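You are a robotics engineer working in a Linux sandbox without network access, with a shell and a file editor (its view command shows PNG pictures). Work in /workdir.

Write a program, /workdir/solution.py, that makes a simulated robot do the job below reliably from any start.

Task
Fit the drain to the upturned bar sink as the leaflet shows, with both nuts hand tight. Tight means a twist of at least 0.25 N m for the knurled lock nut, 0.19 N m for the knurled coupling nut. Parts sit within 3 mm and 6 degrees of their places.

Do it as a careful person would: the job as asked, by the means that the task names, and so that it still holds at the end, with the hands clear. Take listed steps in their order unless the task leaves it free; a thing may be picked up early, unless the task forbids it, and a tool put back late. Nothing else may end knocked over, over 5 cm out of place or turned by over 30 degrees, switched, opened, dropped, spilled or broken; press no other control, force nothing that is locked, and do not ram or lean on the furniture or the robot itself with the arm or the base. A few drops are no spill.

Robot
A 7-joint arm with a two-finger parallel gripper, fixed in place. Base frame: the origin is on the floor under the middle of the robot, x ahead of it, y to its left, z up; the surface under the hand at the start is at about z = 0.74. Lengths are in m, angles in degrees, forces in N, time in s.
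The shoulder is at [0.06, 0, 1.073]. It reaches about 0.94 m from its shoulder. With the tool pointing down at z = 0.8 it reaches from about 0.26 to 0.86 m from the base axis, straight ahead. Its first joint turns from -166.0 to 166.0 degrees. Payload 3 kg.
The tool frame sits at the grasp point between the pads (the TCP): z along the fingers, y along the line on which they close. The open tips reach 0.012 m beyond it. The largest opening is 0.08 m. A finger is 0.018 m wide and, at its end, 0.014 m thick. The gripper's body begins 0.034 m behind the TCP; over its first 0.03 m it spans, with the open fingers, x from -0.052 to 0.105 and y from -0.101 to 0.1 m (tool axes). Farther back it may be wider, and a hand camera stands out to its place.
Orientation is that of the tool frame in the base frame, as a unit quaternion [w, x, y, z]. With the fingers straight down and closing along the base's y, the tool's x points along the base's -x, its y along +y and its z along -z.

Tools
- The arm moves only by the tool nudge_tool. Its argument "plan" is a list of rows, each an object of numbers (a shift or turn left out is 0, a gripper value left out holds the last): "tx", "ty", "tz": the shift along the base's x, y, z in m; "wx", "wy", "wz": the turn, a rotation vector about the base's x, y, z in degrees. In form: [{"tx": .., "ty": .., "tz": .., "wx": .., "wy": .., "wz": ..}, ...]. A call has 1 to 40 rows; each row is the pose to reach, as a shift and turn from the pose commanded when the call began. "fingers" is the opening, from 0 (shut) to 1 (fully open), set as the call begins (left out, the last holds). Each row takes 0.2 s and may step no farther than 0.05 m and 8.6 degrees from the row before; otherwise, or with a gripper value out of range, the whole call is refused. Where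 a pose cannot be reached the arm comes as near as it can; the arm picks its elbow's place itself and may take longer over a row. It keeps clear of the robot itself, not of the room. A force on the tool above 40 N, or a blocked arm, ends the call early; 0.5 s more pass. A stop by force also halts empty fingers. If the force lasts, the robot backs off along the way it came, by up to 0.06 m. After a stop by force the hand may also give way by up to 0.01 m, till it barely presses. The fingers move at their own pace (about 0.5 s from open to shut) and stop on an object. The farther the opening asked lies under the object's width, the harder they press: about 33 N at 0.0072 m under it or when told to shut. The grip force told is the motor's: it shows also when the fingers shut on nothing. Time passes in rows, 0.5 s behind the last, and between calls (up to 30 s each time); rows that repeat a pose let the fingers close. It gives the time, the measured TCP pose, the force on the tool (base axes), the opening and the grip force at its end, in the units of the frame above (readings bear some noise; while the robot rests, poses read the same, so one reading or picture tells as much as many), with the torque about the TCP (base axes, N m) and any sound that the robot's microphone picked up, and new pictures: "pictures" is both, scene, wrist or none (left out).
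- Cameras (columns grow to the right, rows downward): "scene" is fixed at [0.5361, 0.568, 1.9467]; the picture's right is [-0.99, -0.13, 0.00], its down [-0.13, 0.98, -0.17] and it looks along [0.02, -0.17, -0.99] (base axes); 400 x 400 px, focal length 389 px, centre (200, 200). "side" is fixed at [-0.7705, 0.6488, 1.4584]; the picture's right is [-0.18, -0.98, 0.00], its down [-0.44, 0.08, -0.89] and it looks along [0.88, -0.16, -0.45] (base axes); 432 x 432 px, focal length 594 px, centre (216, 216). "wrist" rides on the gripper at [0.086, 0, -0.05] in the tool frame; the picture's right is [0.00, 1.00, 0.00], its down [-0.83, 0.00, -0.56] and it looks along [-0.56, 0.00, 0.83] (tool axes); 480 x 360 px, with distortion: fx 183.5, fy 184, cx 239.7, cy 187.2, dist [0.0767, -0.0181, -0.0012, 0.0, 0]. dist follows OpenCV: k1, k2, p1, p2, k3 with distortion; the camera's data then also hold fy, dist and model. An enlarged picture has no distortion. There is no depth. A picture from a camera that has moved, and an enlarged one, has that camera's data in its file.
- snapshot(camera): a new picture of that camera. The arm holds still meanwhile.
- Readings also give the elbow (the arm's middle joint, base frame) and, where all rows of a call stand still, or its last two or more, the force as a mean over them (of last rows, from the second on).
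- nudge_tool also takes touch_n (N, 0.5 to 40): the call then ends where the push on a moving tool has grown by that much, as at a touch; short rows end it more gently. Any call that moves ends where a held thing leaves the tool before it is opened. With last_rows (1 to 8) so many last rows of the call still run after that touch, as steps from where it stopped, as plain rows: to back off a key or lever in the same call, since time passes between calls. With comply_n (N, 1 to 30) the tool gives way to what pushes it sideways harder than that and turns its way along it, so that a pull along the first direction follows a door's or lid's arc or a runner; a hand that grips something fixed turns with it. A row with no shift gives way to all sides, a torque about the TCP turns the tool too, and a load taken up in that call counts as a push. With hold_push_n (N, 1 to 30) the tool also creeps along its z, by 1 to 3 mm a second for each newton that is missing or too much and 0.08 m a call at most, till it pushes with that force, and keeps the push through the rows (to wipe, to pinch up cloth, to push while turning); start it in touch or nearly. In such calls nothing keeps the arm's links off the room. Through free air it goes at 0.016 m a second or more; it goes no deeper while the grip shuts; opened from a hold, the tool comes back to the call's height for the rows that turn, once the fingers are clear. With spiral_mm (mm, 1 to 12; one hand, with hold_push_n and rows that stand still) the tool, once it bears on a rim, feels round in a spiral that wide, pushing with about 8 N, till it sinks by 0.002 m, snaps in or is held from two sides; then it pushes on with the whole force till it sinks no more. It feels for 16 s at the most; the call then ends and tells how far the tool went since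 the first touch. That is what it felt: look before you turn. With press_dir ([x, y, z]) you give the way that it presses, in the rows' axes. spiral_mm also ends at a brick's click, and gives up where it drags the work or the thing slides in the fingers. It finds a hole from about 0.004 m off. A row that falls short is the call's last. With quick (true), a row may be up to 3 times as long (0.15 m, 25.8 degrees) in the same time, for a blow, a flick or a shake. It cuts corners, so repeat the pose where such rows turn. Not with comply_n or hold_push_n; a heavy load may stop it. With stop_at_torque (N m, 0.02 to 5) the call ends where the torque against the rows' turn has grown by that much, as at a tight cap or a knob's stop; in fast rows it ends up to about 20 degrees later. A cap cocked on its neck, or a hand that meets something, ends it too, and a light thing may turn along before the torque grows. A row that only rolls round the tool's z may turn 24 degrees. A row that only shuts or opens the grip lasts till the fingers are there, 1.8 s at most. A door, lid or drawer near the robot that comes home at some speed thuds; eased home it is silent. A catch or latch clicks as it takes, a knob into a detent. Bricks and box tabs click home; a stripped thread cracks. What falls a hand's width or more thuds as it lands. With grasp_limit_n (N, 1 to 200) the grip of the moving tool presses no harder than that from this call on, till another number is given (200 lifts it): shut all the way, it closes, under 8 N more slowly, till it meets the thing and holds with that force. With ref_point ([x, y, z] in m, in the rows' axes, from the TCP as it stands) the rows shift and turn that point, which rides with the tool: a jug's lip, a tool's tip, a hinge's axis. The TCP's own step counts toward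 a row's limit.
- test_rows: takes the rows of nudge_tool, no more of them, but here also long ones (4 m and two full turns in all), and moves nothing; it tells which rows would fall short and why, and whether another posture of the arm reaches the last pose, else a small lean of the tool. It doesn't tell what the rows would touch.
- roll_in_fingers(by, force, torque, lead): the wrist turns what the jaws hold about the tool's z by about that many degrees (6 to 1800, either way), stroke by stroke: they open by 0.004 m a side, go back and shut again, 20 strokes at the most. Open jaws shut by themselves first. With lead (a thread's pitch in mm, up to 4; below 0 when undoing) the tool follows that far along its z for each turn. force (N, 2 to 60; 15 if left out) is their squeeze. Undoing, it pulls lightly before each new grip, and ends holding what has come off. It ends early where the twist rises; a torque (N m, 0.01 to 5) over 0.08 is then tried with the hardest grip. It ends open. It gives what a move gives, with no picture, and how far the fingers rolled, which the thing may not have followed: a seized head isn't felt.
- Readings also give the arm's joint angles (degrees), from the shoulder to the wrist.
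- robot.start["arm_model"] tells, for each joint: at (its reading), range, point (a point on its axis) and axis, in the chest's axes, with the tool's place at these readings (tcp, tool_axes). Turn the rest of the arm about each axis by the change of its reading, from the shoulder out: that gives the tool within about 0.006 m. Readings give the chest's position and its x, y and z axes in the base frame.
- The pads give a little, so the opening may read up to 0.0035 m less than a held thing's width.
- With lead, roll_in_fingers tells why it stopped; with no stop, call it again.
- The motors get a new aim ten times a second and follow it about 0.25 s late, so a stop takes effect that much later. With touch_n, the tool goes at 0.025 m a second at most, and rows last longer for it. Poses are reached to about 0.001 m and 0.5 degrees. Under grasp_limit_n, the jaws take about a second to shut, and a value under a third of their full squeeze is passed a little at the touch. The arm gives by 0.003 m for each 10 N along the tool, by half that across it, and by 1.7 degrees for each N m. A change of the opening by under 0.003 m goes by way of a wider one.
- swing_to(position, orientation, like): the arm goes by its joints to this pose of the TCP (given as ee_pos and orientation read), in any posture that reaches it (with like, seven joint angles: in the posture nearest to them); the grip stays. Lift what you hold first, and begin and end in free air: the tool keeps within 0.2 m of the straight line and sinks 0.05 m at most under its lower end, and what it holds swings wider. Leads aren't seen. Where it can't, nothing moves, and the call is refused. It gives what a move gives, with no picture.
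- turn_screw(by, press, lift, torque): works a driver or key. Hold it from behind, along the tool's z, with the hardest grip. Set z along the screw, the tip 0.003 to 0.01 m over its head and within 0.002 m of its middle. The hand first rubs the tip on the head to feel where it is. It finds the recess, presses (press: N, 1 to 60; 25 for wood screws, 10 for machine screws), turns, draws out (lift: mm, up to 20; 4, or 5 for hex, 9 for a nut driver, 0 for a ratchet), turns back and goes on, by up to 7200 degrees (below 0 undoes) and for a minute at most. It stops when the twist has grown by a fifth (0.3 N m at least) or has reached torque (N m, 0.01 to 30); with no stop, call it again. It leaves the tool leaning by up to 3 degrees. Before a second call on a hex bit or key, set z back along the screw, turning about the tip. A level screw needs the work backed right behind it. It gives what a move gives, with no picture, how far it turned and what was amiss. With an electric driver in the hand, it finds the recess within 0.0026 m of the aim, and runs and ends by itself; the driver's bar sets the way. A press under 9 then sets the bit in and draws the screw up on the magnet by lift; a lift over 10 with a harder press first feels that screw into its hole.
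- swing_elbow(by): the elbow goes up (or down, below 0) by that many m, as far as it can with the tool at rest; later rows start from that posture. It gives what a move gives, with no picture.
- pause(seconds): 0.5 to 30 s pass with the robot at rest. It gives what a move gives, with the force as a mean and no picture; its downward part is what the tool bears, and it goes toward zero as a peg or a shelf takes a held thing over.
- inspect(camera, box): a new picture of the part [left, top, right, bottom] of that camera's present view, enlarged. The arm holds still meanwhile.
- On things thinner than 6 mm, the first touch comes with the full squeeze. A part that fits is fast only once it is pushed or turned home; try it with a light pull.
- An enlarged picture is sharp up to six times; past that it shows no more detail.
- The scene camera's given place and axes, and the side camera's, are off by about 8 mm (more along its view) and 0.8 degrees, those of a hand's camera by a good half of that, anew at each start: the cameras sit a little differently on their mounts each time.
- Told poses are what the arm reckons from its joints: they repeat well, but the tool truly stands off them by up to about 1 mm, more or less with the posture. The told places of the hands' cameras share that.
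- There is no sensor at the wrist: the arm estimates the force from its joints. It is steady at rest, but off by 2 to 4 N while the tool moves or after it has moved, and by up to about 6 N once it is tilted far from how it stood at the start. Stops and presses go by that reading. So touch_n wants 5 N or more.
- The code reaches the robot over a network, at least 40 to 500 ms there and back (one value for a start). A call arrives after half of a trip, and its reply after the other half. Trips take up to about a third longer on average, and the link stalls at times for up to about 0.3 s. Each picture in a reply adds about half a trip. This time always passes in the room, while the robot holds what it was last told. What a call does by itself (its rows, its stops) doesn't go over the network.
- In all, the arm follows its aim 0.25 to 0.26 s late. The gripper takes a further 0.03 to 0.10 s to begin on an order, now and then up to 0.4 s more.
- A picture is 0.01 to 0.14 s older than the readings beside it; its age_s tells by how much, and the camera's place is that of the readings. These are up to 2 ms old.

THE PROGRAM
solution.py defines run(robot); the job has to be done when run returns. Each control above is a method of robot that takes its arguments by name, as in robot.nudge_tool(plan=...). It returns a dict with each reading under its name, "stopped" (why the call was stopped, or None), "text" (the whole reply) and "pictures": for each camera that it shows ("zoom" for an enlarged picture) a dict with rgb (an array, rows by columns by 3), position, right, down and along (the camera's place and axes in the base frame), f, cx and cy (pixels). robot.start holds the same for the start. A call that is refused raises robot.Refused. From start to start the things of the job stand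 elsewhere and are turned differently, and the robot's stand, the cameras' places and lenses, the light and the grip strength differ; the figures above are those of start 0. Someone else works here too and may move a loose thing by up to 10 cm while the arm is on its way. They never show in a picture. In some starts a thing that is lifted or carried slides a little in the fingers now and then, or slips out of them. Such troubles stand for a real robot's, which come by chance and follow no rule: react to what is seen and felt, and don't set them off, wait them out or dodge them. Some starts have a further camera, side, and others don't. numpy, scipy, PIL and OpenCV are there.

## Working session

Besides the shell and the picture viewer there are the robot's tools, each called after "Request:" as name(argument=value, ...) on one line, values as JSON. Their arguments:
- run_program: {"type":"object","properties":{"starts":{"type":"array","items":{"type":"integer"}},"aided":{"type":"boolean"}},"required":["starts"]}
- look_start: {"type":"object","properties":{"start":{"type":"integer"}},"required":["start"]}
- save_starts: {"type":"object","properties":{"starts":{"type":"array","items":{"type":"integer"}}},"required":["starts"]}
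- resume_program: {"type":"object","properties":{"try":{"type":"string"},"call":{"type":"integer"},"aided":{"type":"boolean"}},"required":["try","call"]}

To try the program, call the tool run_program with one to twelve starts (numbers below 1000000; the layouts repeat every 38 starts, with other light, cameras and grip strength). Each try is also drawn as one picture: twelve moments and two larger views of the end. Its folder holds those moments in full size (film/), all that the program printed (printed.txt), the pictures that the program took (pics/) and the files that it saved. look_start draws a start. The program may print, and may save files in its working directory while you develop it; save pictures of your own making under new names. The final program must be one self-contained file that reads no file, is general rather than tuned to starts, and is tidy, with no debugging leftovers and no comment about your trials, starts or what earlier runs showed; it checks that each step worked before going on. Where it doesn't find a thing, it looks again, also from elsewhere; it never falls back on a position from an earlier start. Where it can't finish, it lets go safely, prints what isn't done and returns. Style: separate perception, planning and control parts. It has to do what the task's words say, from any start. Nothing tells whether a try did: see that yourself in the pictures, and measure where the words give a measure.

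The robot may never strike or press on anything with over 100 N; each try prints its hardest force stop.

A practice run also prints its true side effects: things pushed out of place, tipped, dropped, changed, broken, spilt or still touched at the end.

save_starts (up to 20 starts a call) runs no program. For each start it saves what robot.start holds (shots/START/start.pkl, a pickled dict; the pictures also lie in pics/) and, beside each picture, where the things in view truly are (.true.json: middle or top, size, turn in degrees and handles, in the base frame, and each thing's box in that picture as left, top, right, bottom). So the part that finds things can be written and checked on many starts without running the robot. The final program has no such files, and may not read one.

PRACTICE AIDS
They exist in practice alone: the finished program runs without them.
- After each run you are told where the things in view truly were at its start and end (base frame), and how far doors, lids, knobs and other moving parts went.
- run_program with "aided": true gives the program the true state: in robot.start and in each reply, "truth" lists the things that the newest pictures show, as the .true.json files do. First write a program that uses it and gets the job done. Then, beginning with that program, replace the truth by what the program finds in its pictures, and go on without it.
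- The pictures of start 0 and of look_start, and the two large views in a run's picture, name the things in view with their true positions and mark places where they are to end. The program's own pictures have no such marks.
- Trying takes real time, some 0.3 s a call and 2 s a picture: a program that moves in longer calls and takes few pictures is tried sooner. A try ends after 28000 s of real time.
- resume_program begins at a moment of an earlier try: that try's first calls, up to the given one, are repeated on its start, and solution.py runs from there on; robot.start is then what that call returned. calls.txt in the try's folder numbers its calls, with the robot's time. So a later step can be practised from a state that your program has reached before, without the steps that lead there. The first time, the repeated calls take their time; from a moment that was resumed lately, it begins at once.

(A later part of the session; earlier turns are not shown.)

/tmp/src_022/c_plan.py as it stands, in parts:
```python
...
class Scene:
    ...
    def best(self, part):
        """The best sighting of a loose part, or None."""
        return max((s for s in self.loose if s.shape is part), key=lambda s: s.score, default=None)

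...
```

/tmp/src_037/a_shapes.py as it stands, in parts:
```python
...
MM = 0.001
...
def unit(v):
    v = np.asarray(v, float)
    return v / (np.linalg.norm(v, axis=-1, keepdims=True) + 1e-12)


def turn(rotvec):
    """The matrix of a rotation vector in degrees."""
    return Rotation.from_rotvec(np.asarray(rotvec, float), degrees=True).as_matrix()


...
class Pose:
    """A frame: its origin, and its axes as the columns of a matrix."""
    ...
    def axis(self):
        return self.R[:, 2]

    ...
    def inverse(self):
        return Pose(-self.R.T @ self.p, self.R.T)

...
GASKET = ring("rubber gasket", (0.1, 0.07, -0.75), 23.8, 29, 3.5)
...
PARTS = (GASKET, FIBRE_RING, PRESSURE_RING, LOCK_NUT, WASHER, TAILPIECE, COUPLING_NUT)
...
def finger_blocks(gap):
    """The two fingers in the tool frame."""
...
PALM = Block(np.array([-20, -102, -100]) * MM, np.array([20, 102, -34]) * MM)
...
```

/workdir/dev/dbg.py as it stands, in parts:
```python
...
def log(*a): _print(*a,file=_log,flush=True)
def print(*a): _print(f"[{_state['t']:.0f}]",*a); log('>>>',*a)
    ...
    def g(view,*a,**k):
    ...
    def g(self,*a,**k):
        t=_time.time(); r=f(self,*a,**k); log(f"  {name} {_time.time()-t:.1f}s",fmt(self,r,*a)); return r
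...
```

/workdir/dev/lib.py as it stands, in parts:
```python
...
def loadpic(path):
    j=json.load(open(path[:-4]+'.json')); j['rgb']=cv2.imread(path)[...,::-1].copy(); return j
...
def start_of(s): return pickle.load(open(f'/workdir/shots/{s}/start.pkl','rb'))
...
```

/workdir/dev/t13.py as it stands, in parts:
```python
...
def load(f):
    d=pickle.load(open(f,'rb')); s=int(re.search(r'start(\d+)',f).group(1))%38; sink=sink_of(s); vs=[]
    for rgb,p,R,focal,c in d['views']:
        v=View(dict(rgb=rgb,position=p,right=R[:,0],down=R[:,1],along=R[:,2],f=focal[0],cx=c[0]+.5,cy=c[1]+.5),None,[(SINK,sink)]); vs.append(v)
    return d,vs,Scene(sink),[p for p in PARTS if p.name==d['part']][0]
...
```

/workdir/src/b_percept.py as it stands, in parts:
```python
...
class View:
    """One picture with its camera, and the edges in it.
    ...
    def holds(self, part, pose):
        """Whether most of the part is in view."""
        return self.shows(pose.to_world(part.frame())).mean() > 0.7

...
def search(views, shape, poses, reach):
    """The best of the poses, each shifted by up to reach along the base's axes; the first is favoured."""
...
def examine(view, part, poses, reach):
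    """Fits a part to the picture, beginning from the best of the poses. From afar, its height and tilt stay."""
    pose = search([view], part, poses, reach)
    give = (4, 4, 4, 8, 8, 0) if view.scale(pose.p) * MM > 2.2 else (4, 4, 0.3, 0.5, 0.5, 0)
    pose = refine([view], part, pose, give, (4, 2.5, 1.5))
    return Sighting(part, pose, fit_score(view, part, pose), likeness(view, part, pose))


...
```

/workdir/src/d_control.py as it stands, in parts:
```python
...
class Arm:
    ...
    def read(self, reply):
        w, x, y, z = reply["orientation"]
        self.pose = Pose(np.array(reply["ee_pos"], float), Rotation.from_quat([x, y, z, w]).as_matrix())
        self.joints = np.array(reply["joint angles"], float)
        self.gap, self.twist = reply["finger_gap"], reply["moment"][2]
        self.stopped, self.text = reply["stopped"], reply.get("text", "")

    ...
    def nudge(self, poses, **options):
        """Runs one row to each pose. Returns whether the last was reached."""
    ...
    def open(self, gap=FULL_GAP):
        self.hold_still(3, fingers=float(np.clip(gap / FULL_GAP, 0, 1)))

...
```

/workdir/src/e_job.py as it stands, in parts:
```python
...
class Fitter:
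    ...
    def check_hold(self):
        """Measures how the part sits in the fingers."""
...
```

```bash
cd /workdir; for d in runs/037_start* runs/038_start*; do echo -n "$(basename $d) "; awk '/gasket is in its place/{exit} /check_hold/ && /held/{h=$0} /lower /{l=$0; hh=h} /look_at_seat/ && !s {s=$0} /look_at_seat/{n++} END{sub(/.*held/,"",hh); sub(/.*s (True|False)/,"",l); print hh, l, "looks", n}' $d/log.txt; done
```

```text
037_start38  [-1.  25.5  9.8] [  0.2  -1.1 -57.3]  foot 1.4 looks 3
037_start39  [ -2.8 -26.1  12.2] [ -7.3   1.5 -56.8]  foot 0.7 looks 3
037_start40  [ -1.  -25.4  11.2] [ -0.    0.1 -57.3]  foot 0.4 looks 1
037_start44  [ -1.1 -25.7  11. ] [ -2.1   1.  -57.3]  foot 0.0 looks 1
037_start45  [ -1.2 -26.4  11.1] [ -1.8   0.5 -57.3]  foot 0.3 looks 1
037_start46  [ -2.1 -25.9   8.1] [ -7.7   2.8 -56.7]  foot 4.7 looks 1
037_start50  [ -1.2 -26.7   9. ] [ -0.6   1.2 -57.3]  foot 2.9 looks 1
037_start52  [ -0.3 -26.3   8.9] [ -3.8   1.  -57.2]  foot 2.8 looks 2
037_start53  [ -1.9 -26.    9.7] [ -0.1  -0.  -57.3]  foot 1.3 looks 1
037_start54  [ -5.3 -27.2   9.1] [ -7.8   0.9 -56.8]  foot 4.0 looks 4
037_start57  [ -3.7 -27.5  11.9] [ -0.8   0.9 -57.3]  foot -0.4 looks 4
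037_start58  [ -1.  -26.1  10.5] [  0.    0.1 -57.3]  foot 0.5 looks 3
038_start79  [-5.1 25.9 13.5] [ 24.7   2.8 -51.6]  foot 0.8 looks 2
038_start80  [ -1.7 -26.2  11.3] [ -0.1   0.1 -57.3]  foot -0.1 looks 1
038_start81  [ -3.4 -27.7  10.9] [ -1.2   1.2 -57.3]  foot 0.5 looks 6
038_start85  [ -5.4 -27.3   9.3] [ -7.6   0.3 -56.8]  foot 3.6 looks 3
038_start86  [ -6.4 -28.6  13.5] [ -2.6   1.5 -57.2]  foot -1.6 looks 24
038_start87  [ -1.2 -25.5  10.2] [ -1.9   0.1 -57.3]  foot 1.1 looks 1
038_start89  [ -2.4 -25.6  11.3] [  0.2   0.5 -57.3]  foot -0.5 looks 1
038_start93  [ -0.7 -26.6   9.7] [ -2.9   1.7 -57.2]  foot 1.3 looks 1
038_start94  [ -1.5 -25.6   7.3] [ -6.2   0.9 -57. ]  foot 4.9 looks 1
038_start97  [ -0.6 -25.6   7.4] [ -1.2  -0.8 -57.3]  foot 4.3 looks 3
038_start98  [-1.6 25.9  7.6] [  0.2  -2.6 -57.2]  foot 3.5 looks 3
038_start99  [ -1.3 -26.6   9.5] [ -0.2   0.6 -57.3]  foot 1.1 looks 1
```

```bash
cd /workdir; cat > dev/t21.py <<'EOF'
import re,glob,numpy as np
num=lambda s:np.array([float(x) for x in s.split()])
for d in sorted(glob.glob('runs/03[0-8]_start*')):
    try: L=open(d+'/log.txt').read().split('\n')
    except: continue
    sink=None;out=[];held=None;rel=None;last=None
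    for i,l in enumerate(L):
        if 'gasket is in its place' in l: break
        m=re.search(r'check_sink.*p\[([^\]]*)\]',l)
        if m: sink=num(m.group(1))
        m=re.search(r'held \[([^\]]*)\] \[([^\]]*)\]',l)
        if m: held=(num(m.group(1)),num(m.group(2)))
        m=re.search(r'^   \[\d+\] nudge.* p\[([^\]]*)\]',l)
        if m: last=num(m.group(1))
        if re.search(r'lower .*True',l):
            rel=np.degrees(np.arctan2(*(last-sink)[1::-1])); out.append(f"| REL {held[0]} f{l.split()[-1]}")
        m=re.search(r'look_at_seat.*gasket fit (\S+) col (\S+) p\[([^\]]*)\] tilt (\S+)',l)
        if m: seen=(float(m.group(1)),num(m.group(3)),float(m.group(4)))
        if 'fingers\': 0.875' in l and rel is not None:
            hi=np.degrees(np.arctan2(*(sink-last)[1::-1])); out.append(f"press {(hi-rel+180)%360-180:.0f} (fit {seen[0]} z{seen[1][2]-sink[2]:.0f} T{seen[2]:.0f})")
    print(d[5:],' '.join(out)[:230])
EOF
python3 dev/t21.py
```

```text
030_start1 | REL [ -0.6 -25.5   8.7] f2.1
030_start2 
030_start6 
030_start7 
031_start2 | REL [ -2.5 -26.1  11. ] f2.0 press -85 (fit 0.71 z-32 T19) | REL [-0.8  0.2  8.9] f-44.0 | REL [ 2.1  0.  10.3] f-26.5 | REL [-0.5  0.2 13.6] f-7.5 | REL [ 0.1  0.1 22.7] f2.2
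031_start6 | REL [-1.6 -1.   9.9] f-40.6 press 15 (fit 0.68 z-45 T0) press 134 (fit 0.68 z-46 T0) press 36 (fit 0.68 z-46 T0) press 113 (fit 0.68 z-46 T0) press 18 (fit 0.68 z-46 T0) press 7 (fit 0.68 z-46 T0) press 143 (fit 0.68 z-45 T0) pr
031_start7 | REL [ -2.7 -29.   12.6] f0.4 press -125 (fit 0.74 z-32 T22) | REL [-0.1 -0.7  8.3] f-42.7 | REL [-0.2 -0.7  8.1] f-27.0 | REL [-0.1 -0.9 14.2] f-7.5
031_start8 | REL [ 6.1  0.2 14.7] f-8.1
032_start7 | REL [ -1.8 -26.9  10.3] f0.7 press -11 (fit 0.54 z-39 T15) | REL [ 0.8 -0.8  5.7] f-36.6 | REL [ 0.3 -0.8  9. ] f-42.6 | REL [-0.1 -1.   7.4] f-26.6 | REL [ 0.6 -0.6 13.5] f-7.7
032_start8 | REL [ -1.1 -25.8   8.7] f2.5 | REL [5.9 0.7 8. ] f-38.9 | REL [ 8.8  0.2 15.8] f-7.6 | REL [ 0.7 -0.1 23.5] f2.3
033_start6 | REL [ -1.3 -26.3  10.2] f1.4 | REL [ 0.3 -0.5  6.5] f-37.5 | REL [-0.7 -1.   8.4] f-26.1 | REL [ 0.4 -0.3 14.1] f-7.3
033_start7 | REL [ -4.6 -29.   11.3] f0.5 press -139 (fit 0.67 z-31 T27) | REL [-1.  -0.8  5.9] f-37.2 | REL [-1.6 -0.8  9.3] f-42.2 | REL [-2.8 -0.8  9.3] f-26.1 | REL [ 1.  -0.6 13.2] f-7.4
034_start2 | REL [-0.1  0.4 14.8] f-7.5 | REL [ 0.8  0.3 22.1] f2.0 | REL [-0.6  0.   7. ] f47.5
034_start3 | REL [-2.7 -0.  15.4] f-7.8
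035_start12 | REL [ 4.1 -0.2 15.9] f-7.4
035_start4 | REL [-0.3  0.  13.6] f-7.5 | REL [-3.8  0.2 24.4] f2.2
036_start18 | REL [-0.2  0.4 14.6] f-7.4 | REL [ 0.   0.2 22.6] f2.6
036_start4 
037_start38 | REL [-1.  25.5  9.8] f1.4 press 157 (fit 0.66 z-33 T17)
037_start39 | REL [ -2.8 -26.1  12.2] f0.7 press -104 (fit 0.71 z-31 T26)
037_start40 | REL [ -1.  -25.4  11.2] f0.4
037_start44 | REL [ -1.1 -25.7  11. ] f0.0
037_start45 | REL [ -1.2 -26.4  11.1] f0.3
037_start46 | REL [ -2.1 -25.9   8.1] f4.7
037_start50 | REL [ -1.2 -26.7   9. ] f2.9
037_start52 | REL [ -0.3 -26.3   8.9] f2.8
037_start53 | REL [ -1.9 -26.    9.7] f1.3
037_start54 | REL [ -5.3 -27.2   9.1] f4.0 press -107 (fit 0.77 z-31 T25)
037_start57 | REL [ -3.7 -27.5  11.9] f-0.4 press -104 (fit 0.65 z-31 T19)
037_start58 | REL [ -1.  -26.1  10.5] f0.5 press -65 (fit 0.73 z-32 T17)
038_start79 | REL [-5.1 25.9 13.5] f0.8
038_start80 | REL [ -1.7 -26.2  11.3] f-0.1
038_start81 | REL [ -3.4 -27.7  10.9] f0.5 press -113 (fit 0.66 z-33 T23) press 150 (fit 0.64 z-46 T1)
038_start85 | REL [ -5.4 -27.3   9.3] f3.6 press -103 (fit 0.69 z-30 T22)
038_start86 | REL [ -6.4 -28.6  13.5] f-1.6 press -145 (fit 0.4 z-16 T23) press 38 (fit 0.29 z-38 T25) press 30 (fit 0.31 z-37 T26) press 176 (fit 0.37 z-34 T27) press -57 (fit 0.33 z-44 T22) press -22 (fit 0.36 z-44 T22)
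038_start87 | REL [ -1.2 -25.5  10.2] f1.1
038_start89 | REL [ -2.4 -25.6  11.3] f-0.5
038_start93 | REL [ -0.7 -26.6   9.7] f1.3
038_start94 | REL [ -1.5 -25.6   7.3] f4.9
038_start97 | REL [ -0.6 -25.6   7.4] f4.3 press 1 (fit 0.4 z-34 T14)
038_start98 | REL [-1.6 25.9  7.6] f3.5 press 167 (fit 0.69 z-34 T15)
038_start99 | REL [ -1.3 -26.6   9.5] f1.1
```

```bash
cd /workdir; cat dev/mont.py; for r in 038_start86 038_start85 037_start54 037_start57 037_start40 038_start87; do n=$(awk '/lower /{exit} /#[0-9]+ check_hold/{h=$1} END{sub(/#/,"",h); printf "%03d",h}' runs/$r/log.txt); echo runs/$r/d${n}_check_hold.jpg; done > /tmp/l.txt; cat /tmp/l.txt; python3 dev/mont.py /tmp/m.png 3 1 $(cat /tmp/l.txt)
```

```text
import sys,cv2,numpy as np,os
def mont(out,files,cols,scale=1.0,label=True):
    ims=[]
    for f in files:
        im=cv2.imread(f) if isinstance(f,str) else f
        if scale!=1: im=cv2.resize(im,None,fx=scale,fy=scale,interpolation=cv2.INTER_CUBIC if scale>1 else cv2.INTER_AREA)
        if label and isinstance(f,str): cv2.putText(im,os.path.basename(f)[:-4],(3,12),0,0.45,(0,0,255),1)
        ims.append(im)
    H=max(i.shape[0] for i in ims);W=max(i.shape[1] for i in ims)
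    rows=(len(ims)+cols-1)//cols
    o=np.zeros((H*rows,W*cols,3),np.uint8)
    for k,i in enumerate(ims): o[k//cols*H:k//cols*H+i.shape[0],k%cols*W:k%cols*W+i.shape[1]]=i
    cv2.imwrite(out,o)
if __name__=='__main__':
    mont(sys.argv[1],sys.argv[4:],int(sys.argv[2]),float(sys.argv[3]))
runs/038_start86/d022_check_hold.jpg
runs/038_start85/d017_check_hold.jpg
runs/037_start54/d016_check_hold.jpg
runs/037_start57/d015_check_hold.jpg
runs/037_start40/d013_check_hold.jpg
runs/038_start87/d017_check_hold.jpg
```

View /tmp/m.png

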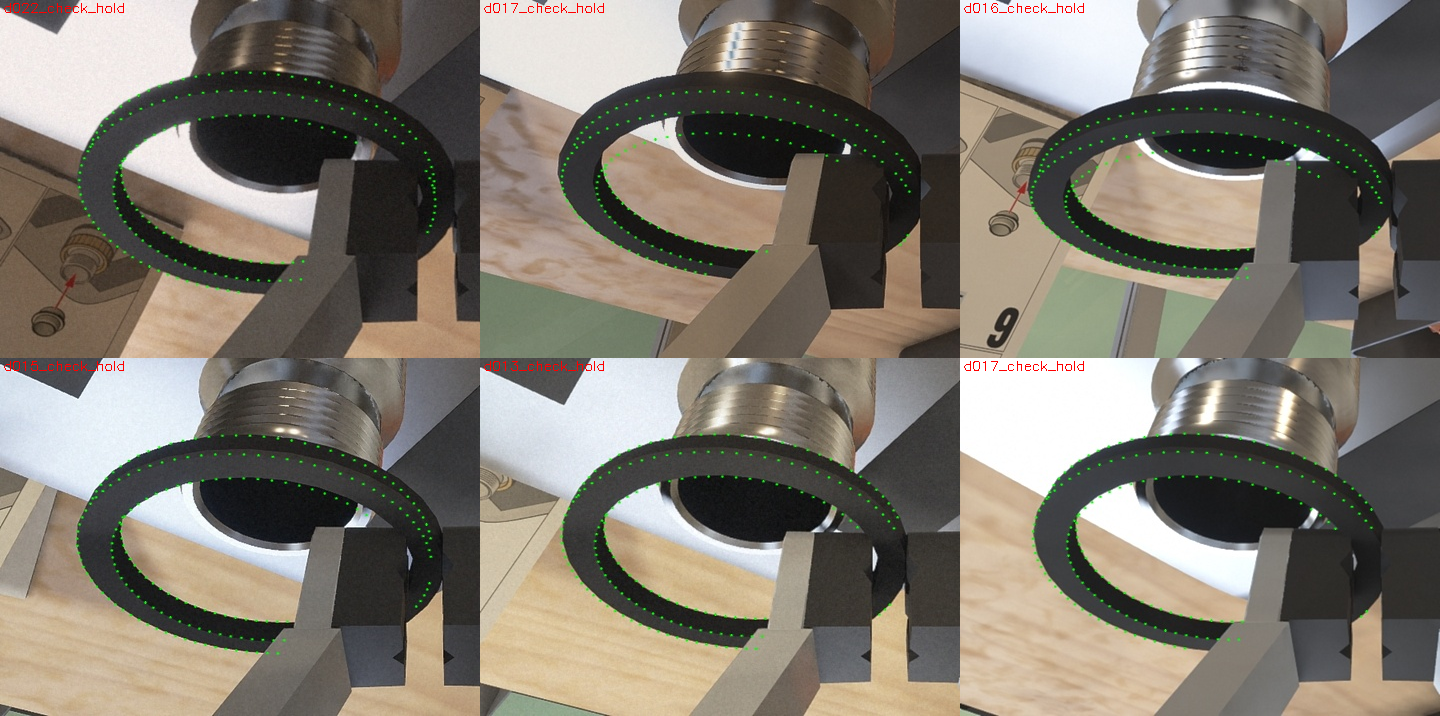

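```bash
cd /workdir; cat src/b_percept.py
```

```text
# ======================================================================================
# Perception
# ======================================================================================

LEAST_SCORE, FAIR_SCORE, SURE_SCORE = 0.25, 0.38, 0.55


class View:
    """One picture with its camera, and the edges in it.

    mount: how the camera truly stands off its told place, in its own axes.
    screens: (shape, pose) pairs of things that may stand in the way.
    """

    def __init__(self, picture, mount=None, screens=()):
        self.rgb = np.ascontiguousarray(picture["rgb"])
        u, _, vt = np.linalg.svd(np.array([picture["right"], picture["down"], picture["along"]], float).T)
        self.told = Pose(np.array(picture["position"], float), u @ vt)
        self.camera = self.told if mount is None else self.told @ mount
        self.focal = np.array([picture["f"], picture.get("fy", picture["f"])], float)
        self.centre = np.array([picture["cx"], picture["cy"]], float) - 0.5
        self.dist = np.array(picture.get("dist", np.zeros(5)), float)
        self.size = np.array(self.rgb.shape[1::-1])
        self.screens = list(screens)
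        self.tone = cv2.GaussianBlur(np.sqrt(self.rgb.astype(np.float32) + 12) * 20, (0, 0), 0.8)
        self._edges, self._fields = None, {}

    def seen_from(self, camera, screens):
        """The same lens at another place, to tell what it would show."""
        view = copy.copy(self)
        view.camera, view.screens = camera, list(screens)
        return view

    def project(self, points, camera=None):
        q = (camera or self.camera).to_local(points)
        xy = q[..., :2] / np.maximum(q[..., 2:], 1e-3)
        if self.dist.any():
            k1, k2, p1, p2, _ = self.dist
            x, y = xy[..., 0], xy[..., 1]
            r2 = np.minimum(x * x + y * y, 3.5)
            gain = 1 + k1 * r2 + k2 * r2 * r2
            xy = np.stack([x * gain + 2 * p1 * x * y + p2 * (r2 + 2 * x * x),
                           y * gain + 2 * p2 * x * y + p1 * (r2 + 2 * y * y)], axis=-1)
        return xy * self.focal + self.centre

    def scale(self, point):
        """Pixels to the metre at that point."""
        return self.focal[0] / max(self.camera.to_local(point)[2], 0.02)

    def shows(self, points, margin=3):
        """Which points are in the picture with nothing known before them."""
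        xy = self.project(points)
        seen = ((xy > margin) & (xy < self.size - 1 - margin)).all(axis=-1)
        for shape, pose in self.screens:
            seen &= ~shape.hides(pose.to_local(points), pose.to_local(self.camera.p))
        return seen

    def holds(self, part, pose):
        """Whether most of the part is in view."""
        return self.shows(pose.to_world(part.frame())).mean() > 0.7

    def edges(self):
        if self._edges is None:
            self._edges = find_edges(self.tone)
        return self._edges

    def field(self, blur):
        if blur not in self._fields:
            self._fields[blur] = spread_edges(self.edges()[0], blur)
        return self._fields[blur]


def sample(image, xy):
    """The image's values at the pixels xy, an array of any shape."""
    points = np.asarray(xy, np.float32).reshape(-1, 2)
    padded = np.resize(points, (max(1, -(-len(points) // 1024)), 1024, 2))
    values = cv2.remap(image, padded, None, cv2.INTER_LINEAR, borderMode=cv2.BORDER_CONSTANT)
    return values.reshape((-1,) + image.shape[2:])[:len(points)].reshape(np.shape(xy)[:-1] + image.shape[2:])


def find_edges(tone):
    """Thin colour edges as (cos, sin) of twice their normal's angle, and the level of the grain."""
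    gx = cv2.Sobel(tone, cv2.CV_32F, 1, 0, scale=1 / 8)
    gy = cv2.Sobel(tone, cv2.CV_32F, 0, 1, scale=1 / 8)
    double = np.dstack([(gx * gx - gy * gy).sum(axis=2), 2 * (gx * gy).sum(axis=2)])
    power = np.linalg.norm(double, axis=2)
    strength = np.sqrt(power)
    grain = max(float(np.percentile(strength[strength > 0], 40)), 0.6) if strength.any() else 1.0
    angle = np.arctan2(double[..., 1], double[..., 0]) / 2
    across = np.dstack([np.cos(angle), np.sin(angle)])
    grid = np.dstack(np.meshgrid(*(np.arange(n, dtype=np.float32) for n in tone.shape[1::-1])))
    ridge = (strength >= sample(strength, grid + across)) & (strength > sample(strength, grid - across))
    weight = ridge * power / (power + (3.5 * grain) ** 2) * np.abs(across).max(axis=2).clip(0.75, 1)
    return (double / (power[..., None] + 1e-9) * weight[..., None]).astype(np.float32), grain


def spread_edges(edges, blur):
    """Edges blurred so that one clear line still reads about 1 along its middle."""
    field = cv2.GaussianBlur(edges, (0, 0), blur) * np.float32(blur * np.sqrt(2 * np.pi))
    return field / np.maximum(1, np.linalg.norm(field, axis=2, keepdims=True))


def visible_outline(view, shape, pose, step):
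    """The edge points that the view should show (shape's frame), their pixels and their normals."""
    eye = pose.to_local(view.camera.p)
    points, tangents = shape.outline(eye, step)
    keep = view.shows(pose.to_world(points))
    keep[keep] = ~shape.hides(points[keep], eye)
    points, tangents = points[keep], tangents[keep]
    xy = view.project(pose.to_world(points))
    along = view.project(pose.to_world(points + 0.2 * MM * tangents)) - xy
    keep = np.linalg.norm(along, axis=1) > 0.25 * 0.2 * MM * view.scale(pose.p)
    return points[keep], xy[keep], unit(along[keep]) @ np.array([[0, 1], [-1, 0]])


def agreement(views, shape, pose, shifts, tolerance, step=2.5 * MM, crosswise=False):
    """How well the pictures' edges bear the shape out (0 to 1) at each shift from the pose.

    crosswise: only those edges count that run across the main direction, which no straight lines can mimic.
    """
    total, count = np.zeros(len(shifts)), 0
    for view in views:
        points, _, normals = visible_outline(view, shape, pose, step)
        wanted = np.c_[normals[:, 0] ** 2 - normals[:, 1] ** 2, 2 * normals[:, 0] * normals[:, 1]]
        if crosswise:
            across = wanted @ unit(wanted.sum(axis=0)) < 0.3
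            points, wanted = points[across], wanted[across]
        if len(points) == 0:
            continue
        field = view.field(max(0.8, round(tolerance * view.scale(pose.p) * 2) / 2))
        xy = view.project(pose.to_world(points)[None] + shifts[:, None])
        total += (sample(field, xy) * wanted).sum(axis=(1, 2))
        count += len(points)
    return total / max(count, 25)


def search(views, shape, poses, reach):
    """The best of the poses, each shifted by up to reach along the base's axes; the first is favoured."""
    step = max(0.8 * MM, max(reach) / 8, 0.8 / max(v.scale(poses[0].p) for v in views))
    best = (-1.0, poses[0])
    for pose in poses:
        shifts = lattice(reach, step)
        scores = agreement(views, shape, pose, shifts, 0.5 * step, 4 * MM) * (1.08 if pose is poses[0] else 1)
        if scores.max() > best[0]:
            best = (float(scores.max()), pose.shifted(shifts[scores.argmax()]))
    pose = best[1]
    shifts = lattice(np.minimum(reach, 1.4 * step), step / 3)
    scores = agreement(views, shape, pose, shifts, 0.2 * step)
    return pose.shifted(shifts[scores.argmax()])


def match_edges(view, shape, pose, window, step=1.5 * MM):
    """Pairs the shape's outline with edges within window pixels: points, pixels found, normals."""
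    points, xy, normals = visible_outline(view, shape, pose, step)
    offsets = np.arange(-window - 1.5, window + 1.6, 0.5)
    line = xy[:, None] + offsets[:, None] * normals[:, None]
    side = normals[:, None, ::-1] * [1, -1]
    profile = (sample(view.tone, line + side) + sample(view.tone, line) + sample(view.tone, line - side)) / 3
    slope = np.linalg.norm(profile[:, 2:] - profile[:, :-2], axis=2)
    before, here, after = slope[:, :-2], slope[:, 1:-1], slope[:, 2:]
    offsets = offsets[2:-2]
    peak = (here > before) & (here >= after) & (here > 2.5 * view.edges()[1])
    merit = peak * np.sqrt(here) * np.exp(-(offsets / window) ** 2)
    rows, best = np.arange(len(points)), merit.argmax(axis=1)
    a, b, c = before[rows, best], here[rows, best], after[rows, best]
    keep = merit[rows, best] > 0
    found = xy + (offsets[best] + 0.25 * (a - c) / np.minimum(a - 2 * b + c, -1e-6))[:, None] * normals
    return points[keep], found[keep], normals[keep]


def edge_gaps(view, pose, match, camera=None):
    points, found, normals = match
    return ((view.project(pose.to_world(points), camera) - found) * normals).sum(axis=1)


def refine(views, shape, pose, give, windows=(3, 2, 1.5)):
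    """Fits the pose to the edges. give: the play of its shift (mm) and turn (degrees) in its own axes."""
    give = np.array(give, float)

    def moved(x):
        return pose @ Pose(x[:3] * give[:3] * MM, turn(x[3:] * give[3:]))

    x = np.zeros(6)
    for window in windows:
        matches = [match_edges(view, shape, moved(x), window) for view in views]
        x = least_squares(lambda y: np.concatenate([edge_gaps(v, moved(y), m) for v, m in zip(views, matches)] + [y]),
                          x, loss="soft_l1", f_scale=0.5, max_nfev=15).x
    return moved(x)


def fit_score(view, shape, pose, crosswise=False):
    return float(agreement([view], shape, pose, np.zeros((1, 3)), 0.3 * MM, 1.5 * MM, crosswise)[0])


def likeness(view, shape, pose):
    """How well the colour at that place suits the part (0 to 1). A lying tube mirrors all and has none of its own."""
    if shape is TAILPIECE and has_toppled(shape, pose):
        return 1.0
    points, wanted = shape.swatch(pose.to_local(view.camera.p))
    points = pose.to_world(points)
    points = points[view.shows(points)]
    if len(points) < 5:
        return 0.0
    red, green, blue = np.log(sample(view.rgb, view.project(points)) + 8.0).mean(axis=0)
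    tint = np.array([red - green, green - blue, green - np.log(np.median(view.rgb[::4, ::4]) + 8)])
    unlike = np.linalg.norm((tint - wanted) / [0.09, 0.12, 0.25])
    return float(np.exp(-0.5 * max(0.0, unlike - 1.3) ** 2))


@dataclass
class Sighting:
    shape: object
    pose: Pose
    fit: float
    colour: float = 1.0

    @property
    def score(self):
        return self.fit * (0.3 + 0.7 * self.colour)


def leaning(pose, angles, directions=8):
    """The pose, and the same tipped by each of the angles in several directions."""
    return [pose] + [pose @ Pose(np.zeros(3), turn(angle * heading(360 * k / directions)))
                     for angle in angles for k in range(directions)]


def examine(view, part, poses, reach):
    """Fits a part to the picture, beginning from the best of the poses. From afar, its height and tilt stay."""
    pose = search([view], part, poses, reach)
    give = (4, 4, 4, 8, 8, 0) if view.scale(pose.p) * MM > 2.2 else (4, 4, 0.3, 0.5, 0.5, 0)
    pose = refine([view], part, pose, give, (4, 2.5, 1.5))
    return Sighting(part, pose, fit_score(view, part, pose), likeness(view, part, pose))


def examine_both_ways(view, part, poses, reach):
    """The same for a part that may lie the other way round."""
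    seen = examine(view, part, poses, reach)
    if part in WIDE_RINGS:
        return seen
    other = examine(view, part, [seen.pose @ Pose(np.zeros(3), turn([180, 0, 0]))], [3 * MM] * 3)
    return max(seen, other, key=lambda sighting: sighting.fit)


def spot_part(view, part, floor, tile, ground):
    """Where a part may stand near the floor, a list of points with tile between them, on the ground's height."""
    peaks = []
    for point in floor:
        pose = upright(point + part.height / 2 * UP)
        step = max(2 * MM, 1.6 / view.scale(pose.p))
        shifts = lattice((0.6 * tile, 0.6 * tile, 0), step)
        scores = agreement([view], part, pose, shifts, 0.6 * step, 5 * MM)
        peaks.append((scores.max(), pose.shifted(shifts[scores.argmax()])))
    peaks = [(score * (0.3 + 0.7 * likeness(view, part, pose)), pose) for score, pose in peaks
             if score > 0.12 and view.holds(part, pose)]
    return [examine(view, part, rests(view, part, pose, ground), (8 * MM, 8 * MM, 0)) for pose in best_few(peaks, 3)]


def best_few(peaks, count):
    """The best poses of the (score, pose) pairs, without those that are much the same as a better one."""
    kept = []
    for score, pose in sorted(peaks, key=lambda peak: -peak[0]):
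        if score > 0.1 and len(kept) < count and not any(alike(pose, other) for other in kept):
            kept.append(pose)
    return kept


def rests(view, part, pose, ground):
    """How a part that shows at the pose may truly rest: on the ground there, tipped over an edge, or on rails."""
    sight = (view.camera.p - pose.p) / (view.camera.p - pose.p)[2]
    pose = pose.shifted((ground(pose.p) + part.depth(pose.axis) - pose.p[2]) * sight)
    poses = [pose] + [pose.shifted(RAILS_HEIGHT * sight)] * (part in THIN_RINGS)
    heights = ground(pose.to_world(part.frame(5 * MM)))
    if np.ptp(heights) > 5 * MM and part is not TAILPIECE:
        poses += leaning(pose.shifted((heights.max() - ground(pose.p)) * sight), [15])
    return poses


def stances(part):
    """Turns that point the part's axis in all directions."""
    step = 10 if part is TAILPIECE else 15
    return [turn(tip * heading(yaw)) for tip in range(0, 91 if part in WIDE_RINGS else 181, step)
            for yaw in np.linspace(0, 360, max(1, round(360 / step * np.sin(np.radians(tip)))), endpoint=False)]


def study(views, part, place, reach):
    """Fits a part that may lie in any way to pictures from two sides. What it rests on is within reach of the place."""
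    shifts, peaks = lattice(reach, 3 * MM), []
    for stance in stances(part):
        pose = Pose(place + part.depth(stance[:, 2]) * UP, stance)
        scores = agreement(views, part, pose, shifts, 2 * MM, 5 * MM)
        peaks.append((scores.max(), pose.shifted(shifts[scores.argmax()])))
    sightings = [Sighting(part, upright(place), 0.0)]
    for pose in best_few(peaks, 8):
        pose = search(views, part, leaning(pose, [5], 6), (8 * MM, 8 * MM, 12 * MM))
        pose = refine(views, part, pose, (4, 4, 4, 8, 8, 0), (6, 4, 2.5, 1.5))
        fit = min(max(fit_score(view, part, pose, crosswise=True) for view in views),
                  *(fit_score(view, part, pose) for view in views))
        sightings.append(Sighting(part, pose, fit, max(likeness(view, part, pose) for view in views)))
    return max(sightings, key=lambda sighting: sighting.score)


def novelties(before, now, was, points):
    """Where a view has edges that an earlier one lacks, as (amount, point) pairs.

    points: a square grid on the ground. was: where these lay when the earlier picture was taken.
    """
    slopes, shown = [], True
    for view, grid in ((before, was), (now, points)):
        slopes.append(np.linalg.norm(np.gradient(sample(view.tone, view.project(grid)), axis=(0, 1)), axis=(0, 3)))
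        shown &= view.shows(grid.reshape(-1, 3)).reshape(grid.shape[:2])
    fresh = (slopes[1] - 1.3 * cv2.dilate(slopes[0], np.ones((5, 5)))) / (3 * now.edges()[1]) - 0.5
    amount = cv2.GaussianBlur(fresh.clip(0, 1) * shown, (0, 0), 15)
    peaks = (amount == cv2.dilate(amount, np.ones((41, 41)))) & (amount > 0.025)
    return list(zip(amount[peaks], points[peaks]))


def alike(a, b):
    return np.linalg.norm(a.p - b.p) < 15 * MM and angle_between(a.axis, b.axis) < 25


def clash(a, b):
    """Whether two sightings cannot both be true."""
    return a.shape is b.shape or apart(a.pose.p, b.pose.p) < 0.6 * (a.shape.radius + b.shape.radius)


def spot_sink(view, places, tile):
    """Finds the sink by the pads on its bottom, near one of the places (of the spud's mouth)."""
    step = 7 * MM
    shifts = lattice((tile / 2, tile / 2, 0), step)
    peaks = []
    for place in places:
        for yaw in np.arange(0, 180, 7.5):
            pose = Pose(place, turn(yaw * UP))
            scores = agreement([view], SINK, pose, shifts, 0.5 * step, 7 * MM)
            peaks.append((scores.max(), pose.shifted(shifts[scores.argmax()])))
    sightings = []
    for _, pose in sorted(peaks, key=lambda peak: -peak[0])[:4]:
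        for half in (0, 180):
            sightings.append(examine_sink(view, [pose.turned(turn((half + a) * UP), pose.p) for a in (-3, 0, 3)], 8 * MM))
    return max(sightings, key=lambda s: s.score)


def examine_sink(view, poses, reach):
    pose = search([view], SINK, poses, (reach, reach, 0))
    pose = refine([view], SINK, pose, (3, 3, 1.5, 0, 0, 2))
    return Sighting(SINK, pose, fit_score(view, SINK, pose))


def calibrate(views, sink):
    """Fits the hand camera's mount and the sink's pose to pictures taken from several sides.

    Returns the mount, the sink's pose and the median misfit in pixels.
    """
    seen = []
    for view in views:
        pose = search([view], SINK, [sink.turned(turn(a * UP), sink.p) for a in (-2, 0, 2)], [14 * MM] * 3)
        seen.append(refine([view], SINK, pose, (5, 5, 5, 1.5, 1.5, 2), (5, 3, 2)))

    def unpack(x):
        return Pose(x[:3] * MM, turn(x[3:6])), Pose(sink.p + x[6:9] * MM, turn(x[9] * UP) @ sink.R)

    def gaps(x):
        mount, pose = unpack(x)
        return np.concatenate([edge_gaps(v, pose, m, v.told @ mount) for v, m in zip(views, matches)]
                              + [x[:3] / 10, x[3:6]])

    x = np.zeros(10)
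    for window in (2, 3, 2):
        matches = [match_edges(view, SINK, pose, window) for view, pose in zip(views, seen)]
        x = least_squares(gaps, x, loss="soft_l1", f_scale=0.5).x
        mount, pose = unpack(x)
        seen = [pose] * len(views)
        for view in views:
            view.camera = view.told @ mount
    return mount, pose, float(np.median(np.abs(gaps(x))))
```

```bash
cd /workdir; ls runs/038_start86 | head -5; ls runs/038_start86/pics | head; cat runs/038_start86/pics/$(ls runs/038_start86/pics | grep zoom.json | head -1); grep -m2 measure_sink runs/038_start86/log.txt; nproc; head -20 dev/t12.py; du -sh runs
```

```text
calls.txt
d001_genexpr.jpg
d002_genexpr.jpg
d003_find_sink.jpg
d004_confirm.jpg
000_scene.json
000_scene.png
000_side.json
000_side.png
000_wrist.json
000_wrist.png
001_wrist.json
001_wrist.png
002_scene.json
002_scene.png
{"position": [0.3048, 0.3204, 1.155], "right": [-0.792, 0.6105, 0.0054], "down": [0.5077, 0.6538, 0.5611], "along": [0.339, 0.4471, -0.8277], "f": 356.2, "cx": 229.5, "cy": 341.4, "age_s": 0.046}  measure_sink 45.3s mount [-2.7  1.3 -2.5] [ 0.2  0.2 -0.1] sink [356.7 385.8 906.7]
2
from lib import *
import time
from multiprocessing import Pool
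np.set_printoptions(precision=0)
def one(a):
    s,k=a; rng=np.random.default_rng(s*100+k)
    st=start_of(s); T=truth_of(s); K=Kinematics(st); sc=Scene(sink_of(s)); P=Planner(K,sc)
    part=PARTS[k]
    for p in PARTS[k+1:]:
        if p.name in T: sc.note(Sighting(p,upright(T[p.name]['centre']),1.0))
    for p in PARTS[:k]: sc.note_fitted(p,sc.on_axis(p,TIGHT_SEAT.get(p,HANDLING[p].seat)))
    start=Pose(sc.sink.p+0.15*UP,hand_axes(P.bearing(sc.sink.p))); out=[]
    tips={GASKET:[0],FIBRE_RING:[0],PRESSURE_RING:[0,90],LOCK_NUT:[0,90],WASHER:[0,180,66,114],TAILPIECE:[91]*4,COUPLING_NUT:[0,180,90]}[part]
    for tip in tips:
      for where in ('top','board'):
        if where=='top' and tip==90: continue
        R=turn(tip*heading(rng.uniform(0,360)))
        for _ in range(200):
            q=rng.uniform(-1,1,2)*([.085,.085] if where=='top' else [.3,.22]); p=sc.bench.to_world([*q,0]); p[2]=sc.ground(p)+part.depth(R[:,2])
            pose=Pose(p,R); f=pose.to_world(part.frame())
5.6G	runs
```

```bash
cd /workdir; cat dev/lib.py; cat > dev/t22.py <<'EOF'
from lib import *
import re,glob,json,pickle
num=lambda s:np.array([float(x) for x in s.split()])
out=[]
for d in sorted(glob.glob('/workdir/runs/03[1-8]_start*')):
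    try: L=open(d+'/log.txt').read().split('\n')
    except: continue
    zs=sorted(glob.glob(d+'/pics/*_zoom.png'))
    if not zs: continue
    small=np.array([cv2.resize(cv2.imread(z),(48,36),interpolation=cv2.INTER_AREA) for z in zs]).astype(float)
    j=json.load(open(d+'/pics/000_wrist.json')); 
    mount=None; gap=0; prev=None
    for i,l in enumerate(L):
        m=re.search(r'measure_sink.*mount \[([^\]]*)\] \[([^\]]*)\]',l)
        if m: mount=Pose(num(m.group(1))*MM,turn(num(m.group(2))))
        m=re.search(r'^   \[\d+\] nudge.* p\[([^\]]*)\].* g([\d.]+)/',l)
        if m: gap=float(m.group(2))*MM; hp=num(m.group(1))*MM
        m=re.search(r'#(\d+) check_hold.*: (.*) fit (\S+) col (\S+) p\[([^\]]*)\] tilt (\S+)',l)
        if m and mount is not None:
            h=re.search(r'held \[([^\]]*)\] \[([^\]]*)\]',L[i+1])
            if not h: continue
            im=cv2.resize(cv2.imread(d+f'/d{int(m.group(1)):03d}_check_hold.jpg'),(48,36),interpolation=cv2.INTER_AREA)
            e=np.abs(small-im).mean(axis=(1,2,3)); k=e.argmin()
            out.append(dict(run=d.split('/')[-1],n=int(m.group(1)),file=zs[k],err=e[k],mount=(mount.p,mount.R),gap=gap,hp=hp,part=m.group(2),fit=float(m.group(3)),held=(num(h.group(1))*MM,unit(num(h.group(2))))))
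pickle.dump(out,open('/tmp/holds.pkl','wb'))
import collections
print(collections.Counter(o['part'] for o in out), max(o['err'] for o in out))
for p in PARTS: print(p.name,np.percentile([o['fit'] for o in out if o['part']==p.name],[0,10,25,50,75,100]).round(2))
EOF
cd dev; python3 t22.py
```

```text
import sys,glob,pickle,json,os
sys.path.insert(0,'/workdir/dev')
from mont import mont
for _f in sorted(glob.glob('/workdir/src/*.py')): exec(compile(open(_f).read(),_f,'exec'))
np.set_printoptions(precision=4,suppress=True,linewidth=200)
def draw(view,items,scale=1):
    im=cv2.resize(view.rgb[...,::-1],None,fx=scale,fy=scale,interpolation=cv2.INTER_CUBIC)
    for shape,pose in items:
        for p in visible_outline(view,shape,pose,2*MM)[1]: cv2.circle(im,tuple(np.round(((p+.5)*scale-.5)*8).astype(int)),5,(0,255,0),-1,cv2.LINE_AA,3)
    return im
def loadpic(path):
    j=json.load(open(path[:-4]+'.json')); j['rgb']=cv2.imread(path)[...,::-1].copy(); return j
def truth_of(s):
    t={}
    for f in glob.glob(f'/workdir/shots/{s}/pics/*.true.json'):
        for x in json.load(open(f))['things']: t[x['name']]=x
    if 'bar sink' not in t: t['bar sink']=dict(centre=list(np.array(t['rubber gasket']['centre'][:2])+[0.2263,-0.1273])+[0.828],yaw=-45)
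    return t
def sink_of(s): return Pose(np.array([*truth_of(s)['bar sink']['centre'][:2],0.907]),turn(-45*UP))
def start_of(s): return pickle.load(open(f'/workdir/shots/{s}/start.pkl','rb'))
def load_data(s):
    d=pickle.load(open(f'/workdir/runs/018_start{s}/data.pkl','rb'))
    d['mount']=Pose(*d['mount']); d['sink']=Pose(*d['sink']); return d
DS=[1,5,10,11,13,17,25,32,3,22,29,36]
Counter({'rubber gasket': 56, 'flanged washer': 55, 'chrome tailpiece': 53, 'pressure ring': 38, 'fibre friction ring': 30, 'knurled coupling nut': 30, 'knurled lock nut': 28}) 1.4710648148148149
rubber gasket [0.44 0.46 0.53 0.6  0.68 0.77]
fibre friction ring [0.43 0.63 0.7  0.74 0.76 0.82]
pressure ring [0.62 0.64 0.66 0.68 0.72 0.81]
knurled lock nut [0.68 0.71 0.74 0.75 0.77 0.92]
flanged washer [0.66 0.71 0.74 0.78 0.82 0.92]
chrome tailpiece [0.34 0.56 0.6  0.64 0.69 0.72]
knurled coupling nut [0.55 0.56 0.59 0.64 0.67 0.88]
```

```bash
cd /workdir/dev; cat > hl.py <<'EOF'
from lib import *
H=pickle.load(open('/tmp/holds.pkl','rb'))
_s=start_of(0); _w,_x,_y,_z=_s['orientation']
TOT=Pose(np.array(_s['ee_pos']),Rotation.from_quat([_x,_y,_z,_w]).as_matrix()).inverse()@View(_s['pictures']['wrist']).told
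def tot_of(run):
    d=f'/workdir/runs/{run}/pics/000_wrist'
    return TOT
def hold_view(o):
    v=View(loadpic(o['file']),Pose(*o['mount'])); hand=v.told@TOT.inverse()
    v.screens=[(b,hand) for b in finger_blocks(o['gap'])+[PALM]]
    return v,hand
PN={p.name:p for p in PARTS}
EOF
cat > t23.py <<'EOF'
from hl import *
np.set_printoptions(precision=1)
from multiprocessing import Pool
def one(o):
    v,hand=hold_view(o); part=PN[o['part']]
    side=np.sign(o['held'][0][1]); best=[]
    for z in (6,8,10,12,14):
      for sw in (0,-8,8):
        for x in (-1,):
          p=hand@Pose(np.array([x,side*25.8,z])*MM,turn([0,sw,0])@np.diag([-1,1,-1.]))
          s=examine(v,part,[p],[1.5*MM]*3); best.append((s.fit,hand.inverse()@s.pose))
    f,h=max(best,key=lambda b:b[0])
    return f"{o['run']} {o['n']} hp{np.linalg.norm(hand.p-o['hp'])*1000:.1f} was {o['fit']:.2f} {o['held'][0]*1000} {o['held'][1][:2]*57.3} now {f:.2f} {h.p*1000} {h.axis[:2]*57.3}"
with Pool(2) as P: print('\n'.join(P.map(one,[o for o in H if o['part']==GASKET.name])))
EOF
time python3 t23.py
```

```text
031_start2 26 hp0.5 was 0.71 [ -2.2 -26.2  10.7] [-11.7   1. ] now 0.36 [ -0.1 -25.2   7.4] [-8.6  1. ]
031_start2 28 hp0.6 was 0.71 [ -2.5 -26.1  11. ] [-11.8   1.1] now 0.40 [ -2.  -28.3  12.7] [-8.3  1.2]
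031_start7 28 hp0.6 was 0.57 [ -3.  -29.2  12.7] [-12.2   1.9] now 0.33 [ -0.8 -24.9  13.1] [-8.3  1.2]
031_start7 30 hp0.4 was 0.65 [ -2.7 -29.   12.6] [-12.2   2.8] now 0.36 [  2.2 -24.8   7.6] [-8.4 -0. ]
032_start7 29 hp0.3 was 0.67 [ -1.8 -26.9  10.3] [-0.3 -0. ] now 0.67 [ -1.9 -26.9  10.5] [-0.4 -0.1]
032_start8 25 hp1.0 was 0.67 [ -1.1 -25.8   8.7] [0.4 1.2] now 0.67 [ -1.1 -26.7   8.6] [0.3 1.1]
033_start6 18 hp0.5 was 0.70 [ -1.3 -26.3  10.2] [-0.8  0.7] now 0.68 [ -1.  -26.2  10.7] [-0.9  0.6]
033_start7 13 hp0.4 was 0.48 [ -4.6 -29.8  11.7] [-1.7  1.2] now 0.62 [ -2.3 -26.9   9.4] [-3.7  1.5]
033_start7 15 hp0.3 was 0.60 [ -4.6 -29.   11.3] [-2.8  1.5] now 0.49 [ -1.3 -25.1   6.6] [-7.5 -0.6]
037_start38 13 hp0.5 was 0.60 [-1.  25.5  9.8] [ 0.2 -1.1] now 0.60 [-1.3 26.  10.2] [ 0.2 -1.1]
037_start39 16 hp0.9 was 0.45 [  0.9 -24.7   5.7] [0.2 0.2] now 0.46 [  0.5 -25.4   5.9] [ 0.1 -0.1]
037_start39 18 hp1.5 was 0.50 [ -2.6 -25.4  11.9] [-7.2  1.4] now 0.50 [ -3.1 -26.7  12.3] [-7.2  1.3]
037_start39 20 hp0.8 was 0.52 [ -2.8 -26.1  12.2] [-7.3  1.5] now 0.51 [ -3.  -26.8  12.3] [-7.2  1.4]
037_start40 13 hp0.9 was 0.63 [ -1.  -25.4  11.2] [-0.   0.1] now 0.65 [ -1.3 -26.2  11.3] [0.1 0.1]
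037_start44 19 hp0.4 was 0.52 [ -4.4 -28.4  13.8] [-0.3 -0. ] now 0.64 [ -0.8 -26.3  11.1] [-1.7  0.8]
037_start44 21 hp0.6 was 0.63 [ -1.4 -26.   11.1] [-1.7  0.8] now 0.63 [ -0.8 -26.2  11.1] [-1.9  0.9]
037_start44 23 hp0.7 was 0.63 [ -1.1 -25.7  11. ] [-2.1  1. ] now 0.62 [ -0.8 -26.2  11.1] [-2.  1.]
037_start45 13 hp0.7 was 0.57 [ -3.  -27.2  12. ] [-1.3  0.8] now 0.59 [ -2.7 -26.9  11.6] [-1.6  0.7]
037_start45 15 hp0.9 was 0.60 [ -1.2 -26.4  11.1] [-1.8  0.5] now 0.60 [ -2.1 -26.5  11. ] [-1.7  0.5]
037_start46 12 hp0.7 was 0.68 [ -1.9 -25.8   7.7] [-7.7  2.3] now 0.69 [ -2.1 -26.7   8.4] [-7.7  2.7]
037_start46 14 hp0.8 was 0.71 [ -2.1 -25.9   8.1] [-7.7  2.8] now 0.70 [ -2.1 -26.6   8.4] [-7.8  2.7]
037_start50 13 hp0.3 was 0.67 [ -1.2 -26.7   9. ] [-0.6  1.2] now 0.67 [ -1.4 -26.6   9. ] [-0.7  1.2]
037_start52 14 hp0.6 was 0.56 [ -3.6 -27.9  11.3] [-2.3  0.7] now 0.45 [ -2.1 -26.3  11.7] [-6.7 -0.3]
037_start52 16 hp0.4 was 0.61 [ -2.2 -27.1  10.1] [-3.1  1.1] now 0.45 [ -2.4 -26.4  11.9] [-6.6 -0.2]
037_start52 18 hp0.9 was 0.71 [ -0.3 -26.3   8.9] [-3.8  1. ] now 0.44 [ -0.2 -24.7   6. ] [-7.7 -0.9]
037_start53 13 hp0.7 was 0.72 [ -1.9 -26.    9.7] [-0.1 -0. ] now 0.71 [ -1.2 -26.3   9.8] [-0.2  0. ]
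037_start54 14 hp1.0 was 0.49 [ -4.5 -26.7   8.9] [-7.9  0.6] now 0.50 [ -4.3 -26.9   8.5] [-8.3  0.9]
037_start54 16 hp1.1 was 0.50 [ -5.3 -27.2   9.1] [-7.8  0.9] now 0.54 [ -4.5 -26.9   8.6] [-8.2  0.8]
037_start57 13 hp1.0 was 0.53 [ -4.7 -28.4  12.7] [-0.3  0.7] now 0.65 [ -1.4 -26.6  10.1] [-1.4  0.9]
037_start57 15 hp1.1 was 0.55 [ -3.7 -27.5  11.9] [-0.8  0.9] now 0.70 [ -1.4 -26.7  10.2] [-1.3  0.9]
037_start58 13 hp0.7 was 0.71 [ -1.  -26.1  10.5] [0.  0.1] now 0.70 [ -0.6 -26.5  10.6] [ 0. -0.]
038_start79 14 hp0.2 was 0.53 [-0.5 25.7  8. ] [12.2 -5.9] now 0.36 [-0.4 25.2  9.5] [ 8.5 -3.3]
038_start79 17 hp0.4 was 0.57 [-5.4 26.2 13.8] [25.  3.] now 0.31 [-8.3 27.1 20.3] [11.7 -2.3]
038_start79 19 hp0.4 was 0.70 [-5.1 25.9 13.5] [24.7  2.8] now 0.26 [-3.2 23.8 15.2] [9.8 0.9]
038_start80 13 hp0.4 was 0.67 [ -1.7 -26.2  11.3] [-0.1  0.1] now 0.66 [ -1.6 -26.1  11.5] [-0.2  0.1]
038_start81 14 hp0.4 was 0.56 [ -5.2 -29.2  12. ] [-0.7  0.5] now 0.70 [ -1.3 -26.5   9.4] [-1.8  0.7]
038_start81 16 hp0.1 was 0.59 [ -3.4 -27.7  10.9] [-1.2  1.2] now 0.76 [ -1.3 -26.4   9.3] [-2.1  0.8]
038_start85 13 hp0.7 was 0.45 [ -4.1 -26.1   8.1] [-8.1  0.2] now 0.45 [ -4.2 -27.    8.5] [-8.1  0. ]
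038_start85 15 hp0.5 was 0.44 [ -5.2 -27.4   9.4] [-7.7  0.3] now 0.62 [ -0.7 -26.    7.5] [-6.   0.8]
038_start85 17 hp0.7 was 0.44 [ -5.4 -27.3   9.3] [-7.6  0.3] now 0.45 [ -3.6 -26.6   8. ] [-8.3 -0.2]
038_start86 20 hp0.8 was 0.45 [ -8.2 -29.6  14.4] [-2.1  0.9] now 0.37 [ -3.4 -26.8  12.9] [-7.4  0.6]
038_start86 22 hp1.0 was 0.53 [ -6.4 -28.6  13.5] [-2.6  1.5] now 0.45 [ -3.3 -26.7  12.8] [-7.4  0.3]
038_start87 13 hp0.8 was 0.63 [ -3.5 -27.2  11.6] [-0.8  0.1] now 0.69 [ -1.2 -26.6  10.2] [-1.5 -0.2]
038_start87 15 hp1.4 was 0.77 [ -1.2 -25.   10.1] [-1.9  0.1] now 0.72 [ -1.2 -26.6  10.3] [-1.1 -0.2]
038_start87 17 hp0.9 was 0.71 [ -1.2 -25.5  10.2] [-1.9  0.1] now 0.71 [ -1.2 -26.5  10.1] [-1.6 -0.1]
038_start89 12 hp0.9 was 0.65 [ -2.4 -25.6  11.3] [0.2 0.5] now 0.65 [ -1.9 -26.3  11.2] [0.2 0.5]
038_start93 13 hp0.3 was 0.56 [ -3.5 -28.9  11.4] [-1.6  1.7] now 0.54 [ -1.7 -26.6  10.1] [-2.2  2. ]
038_start93 15 hp0.2 was 0.68 [ -0.9 -26.5   9.7] [-2.7  1.8] now 0.68 [ -0.8 -26.7   9.6] [-2.7  1.8]
038_start93 17 hp0.1 was 0.67 [ -0.7 -26.6   9.7] [-2.9  1.7] now 0.43 [ -2.2 -27.5  13.5] [-8.  1.]
038_start94 22 hp0.9 was 0.47 [ -7.  -28.8  12.4] [-3.2  0.4] now 0.63 [ -1.4 -26.1   7.7] [-6.3  0.9]
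038_start94 24 hp0.9 was 0.68 [ -4.2 -26.8   9.9] [-5.1  0.7] now 0.68 [ -1.9 -26.6   8.6] [-7.   1.6]
038_start94 26 hp1.0 was 0.77 [ -1.5 -25.1   7.6] [-6.1  0.9] now 0.63 [ -2.4 -26.9   9.3] [-7.3  1.9]
038_start94 28 hp0.6 was 0.76 [ -1.5 -25.6   7.3] [-6.2  0.9] now 0.76 [ -1.3 -26.1   7.8] [-6.4  0.8]
038_start97 13 hp0.3 was 0.45 [ -0.6 -25.6   7.4] [-1.2 -0.8] now 0.39 [ -0.8 -25.7   6.9] [-0.8  0.5]
038_start98 14 hp0.4 was 0.65 [-1.6 25.9  7.6] [ 0.2 -2.6] now 0.66 [-1.3 25.8  8. ] [-0.1 -2.5]
038_start99 13 hp0.4 was 0.60 [ -1.3 -26.6   9.5] [-0.2  0.6] now 0.60 [ -1.  -26.8   9.7] [-0.2  0.5]
real	0m12.282s
user	0m23.266s
sys	0m0.410s
```

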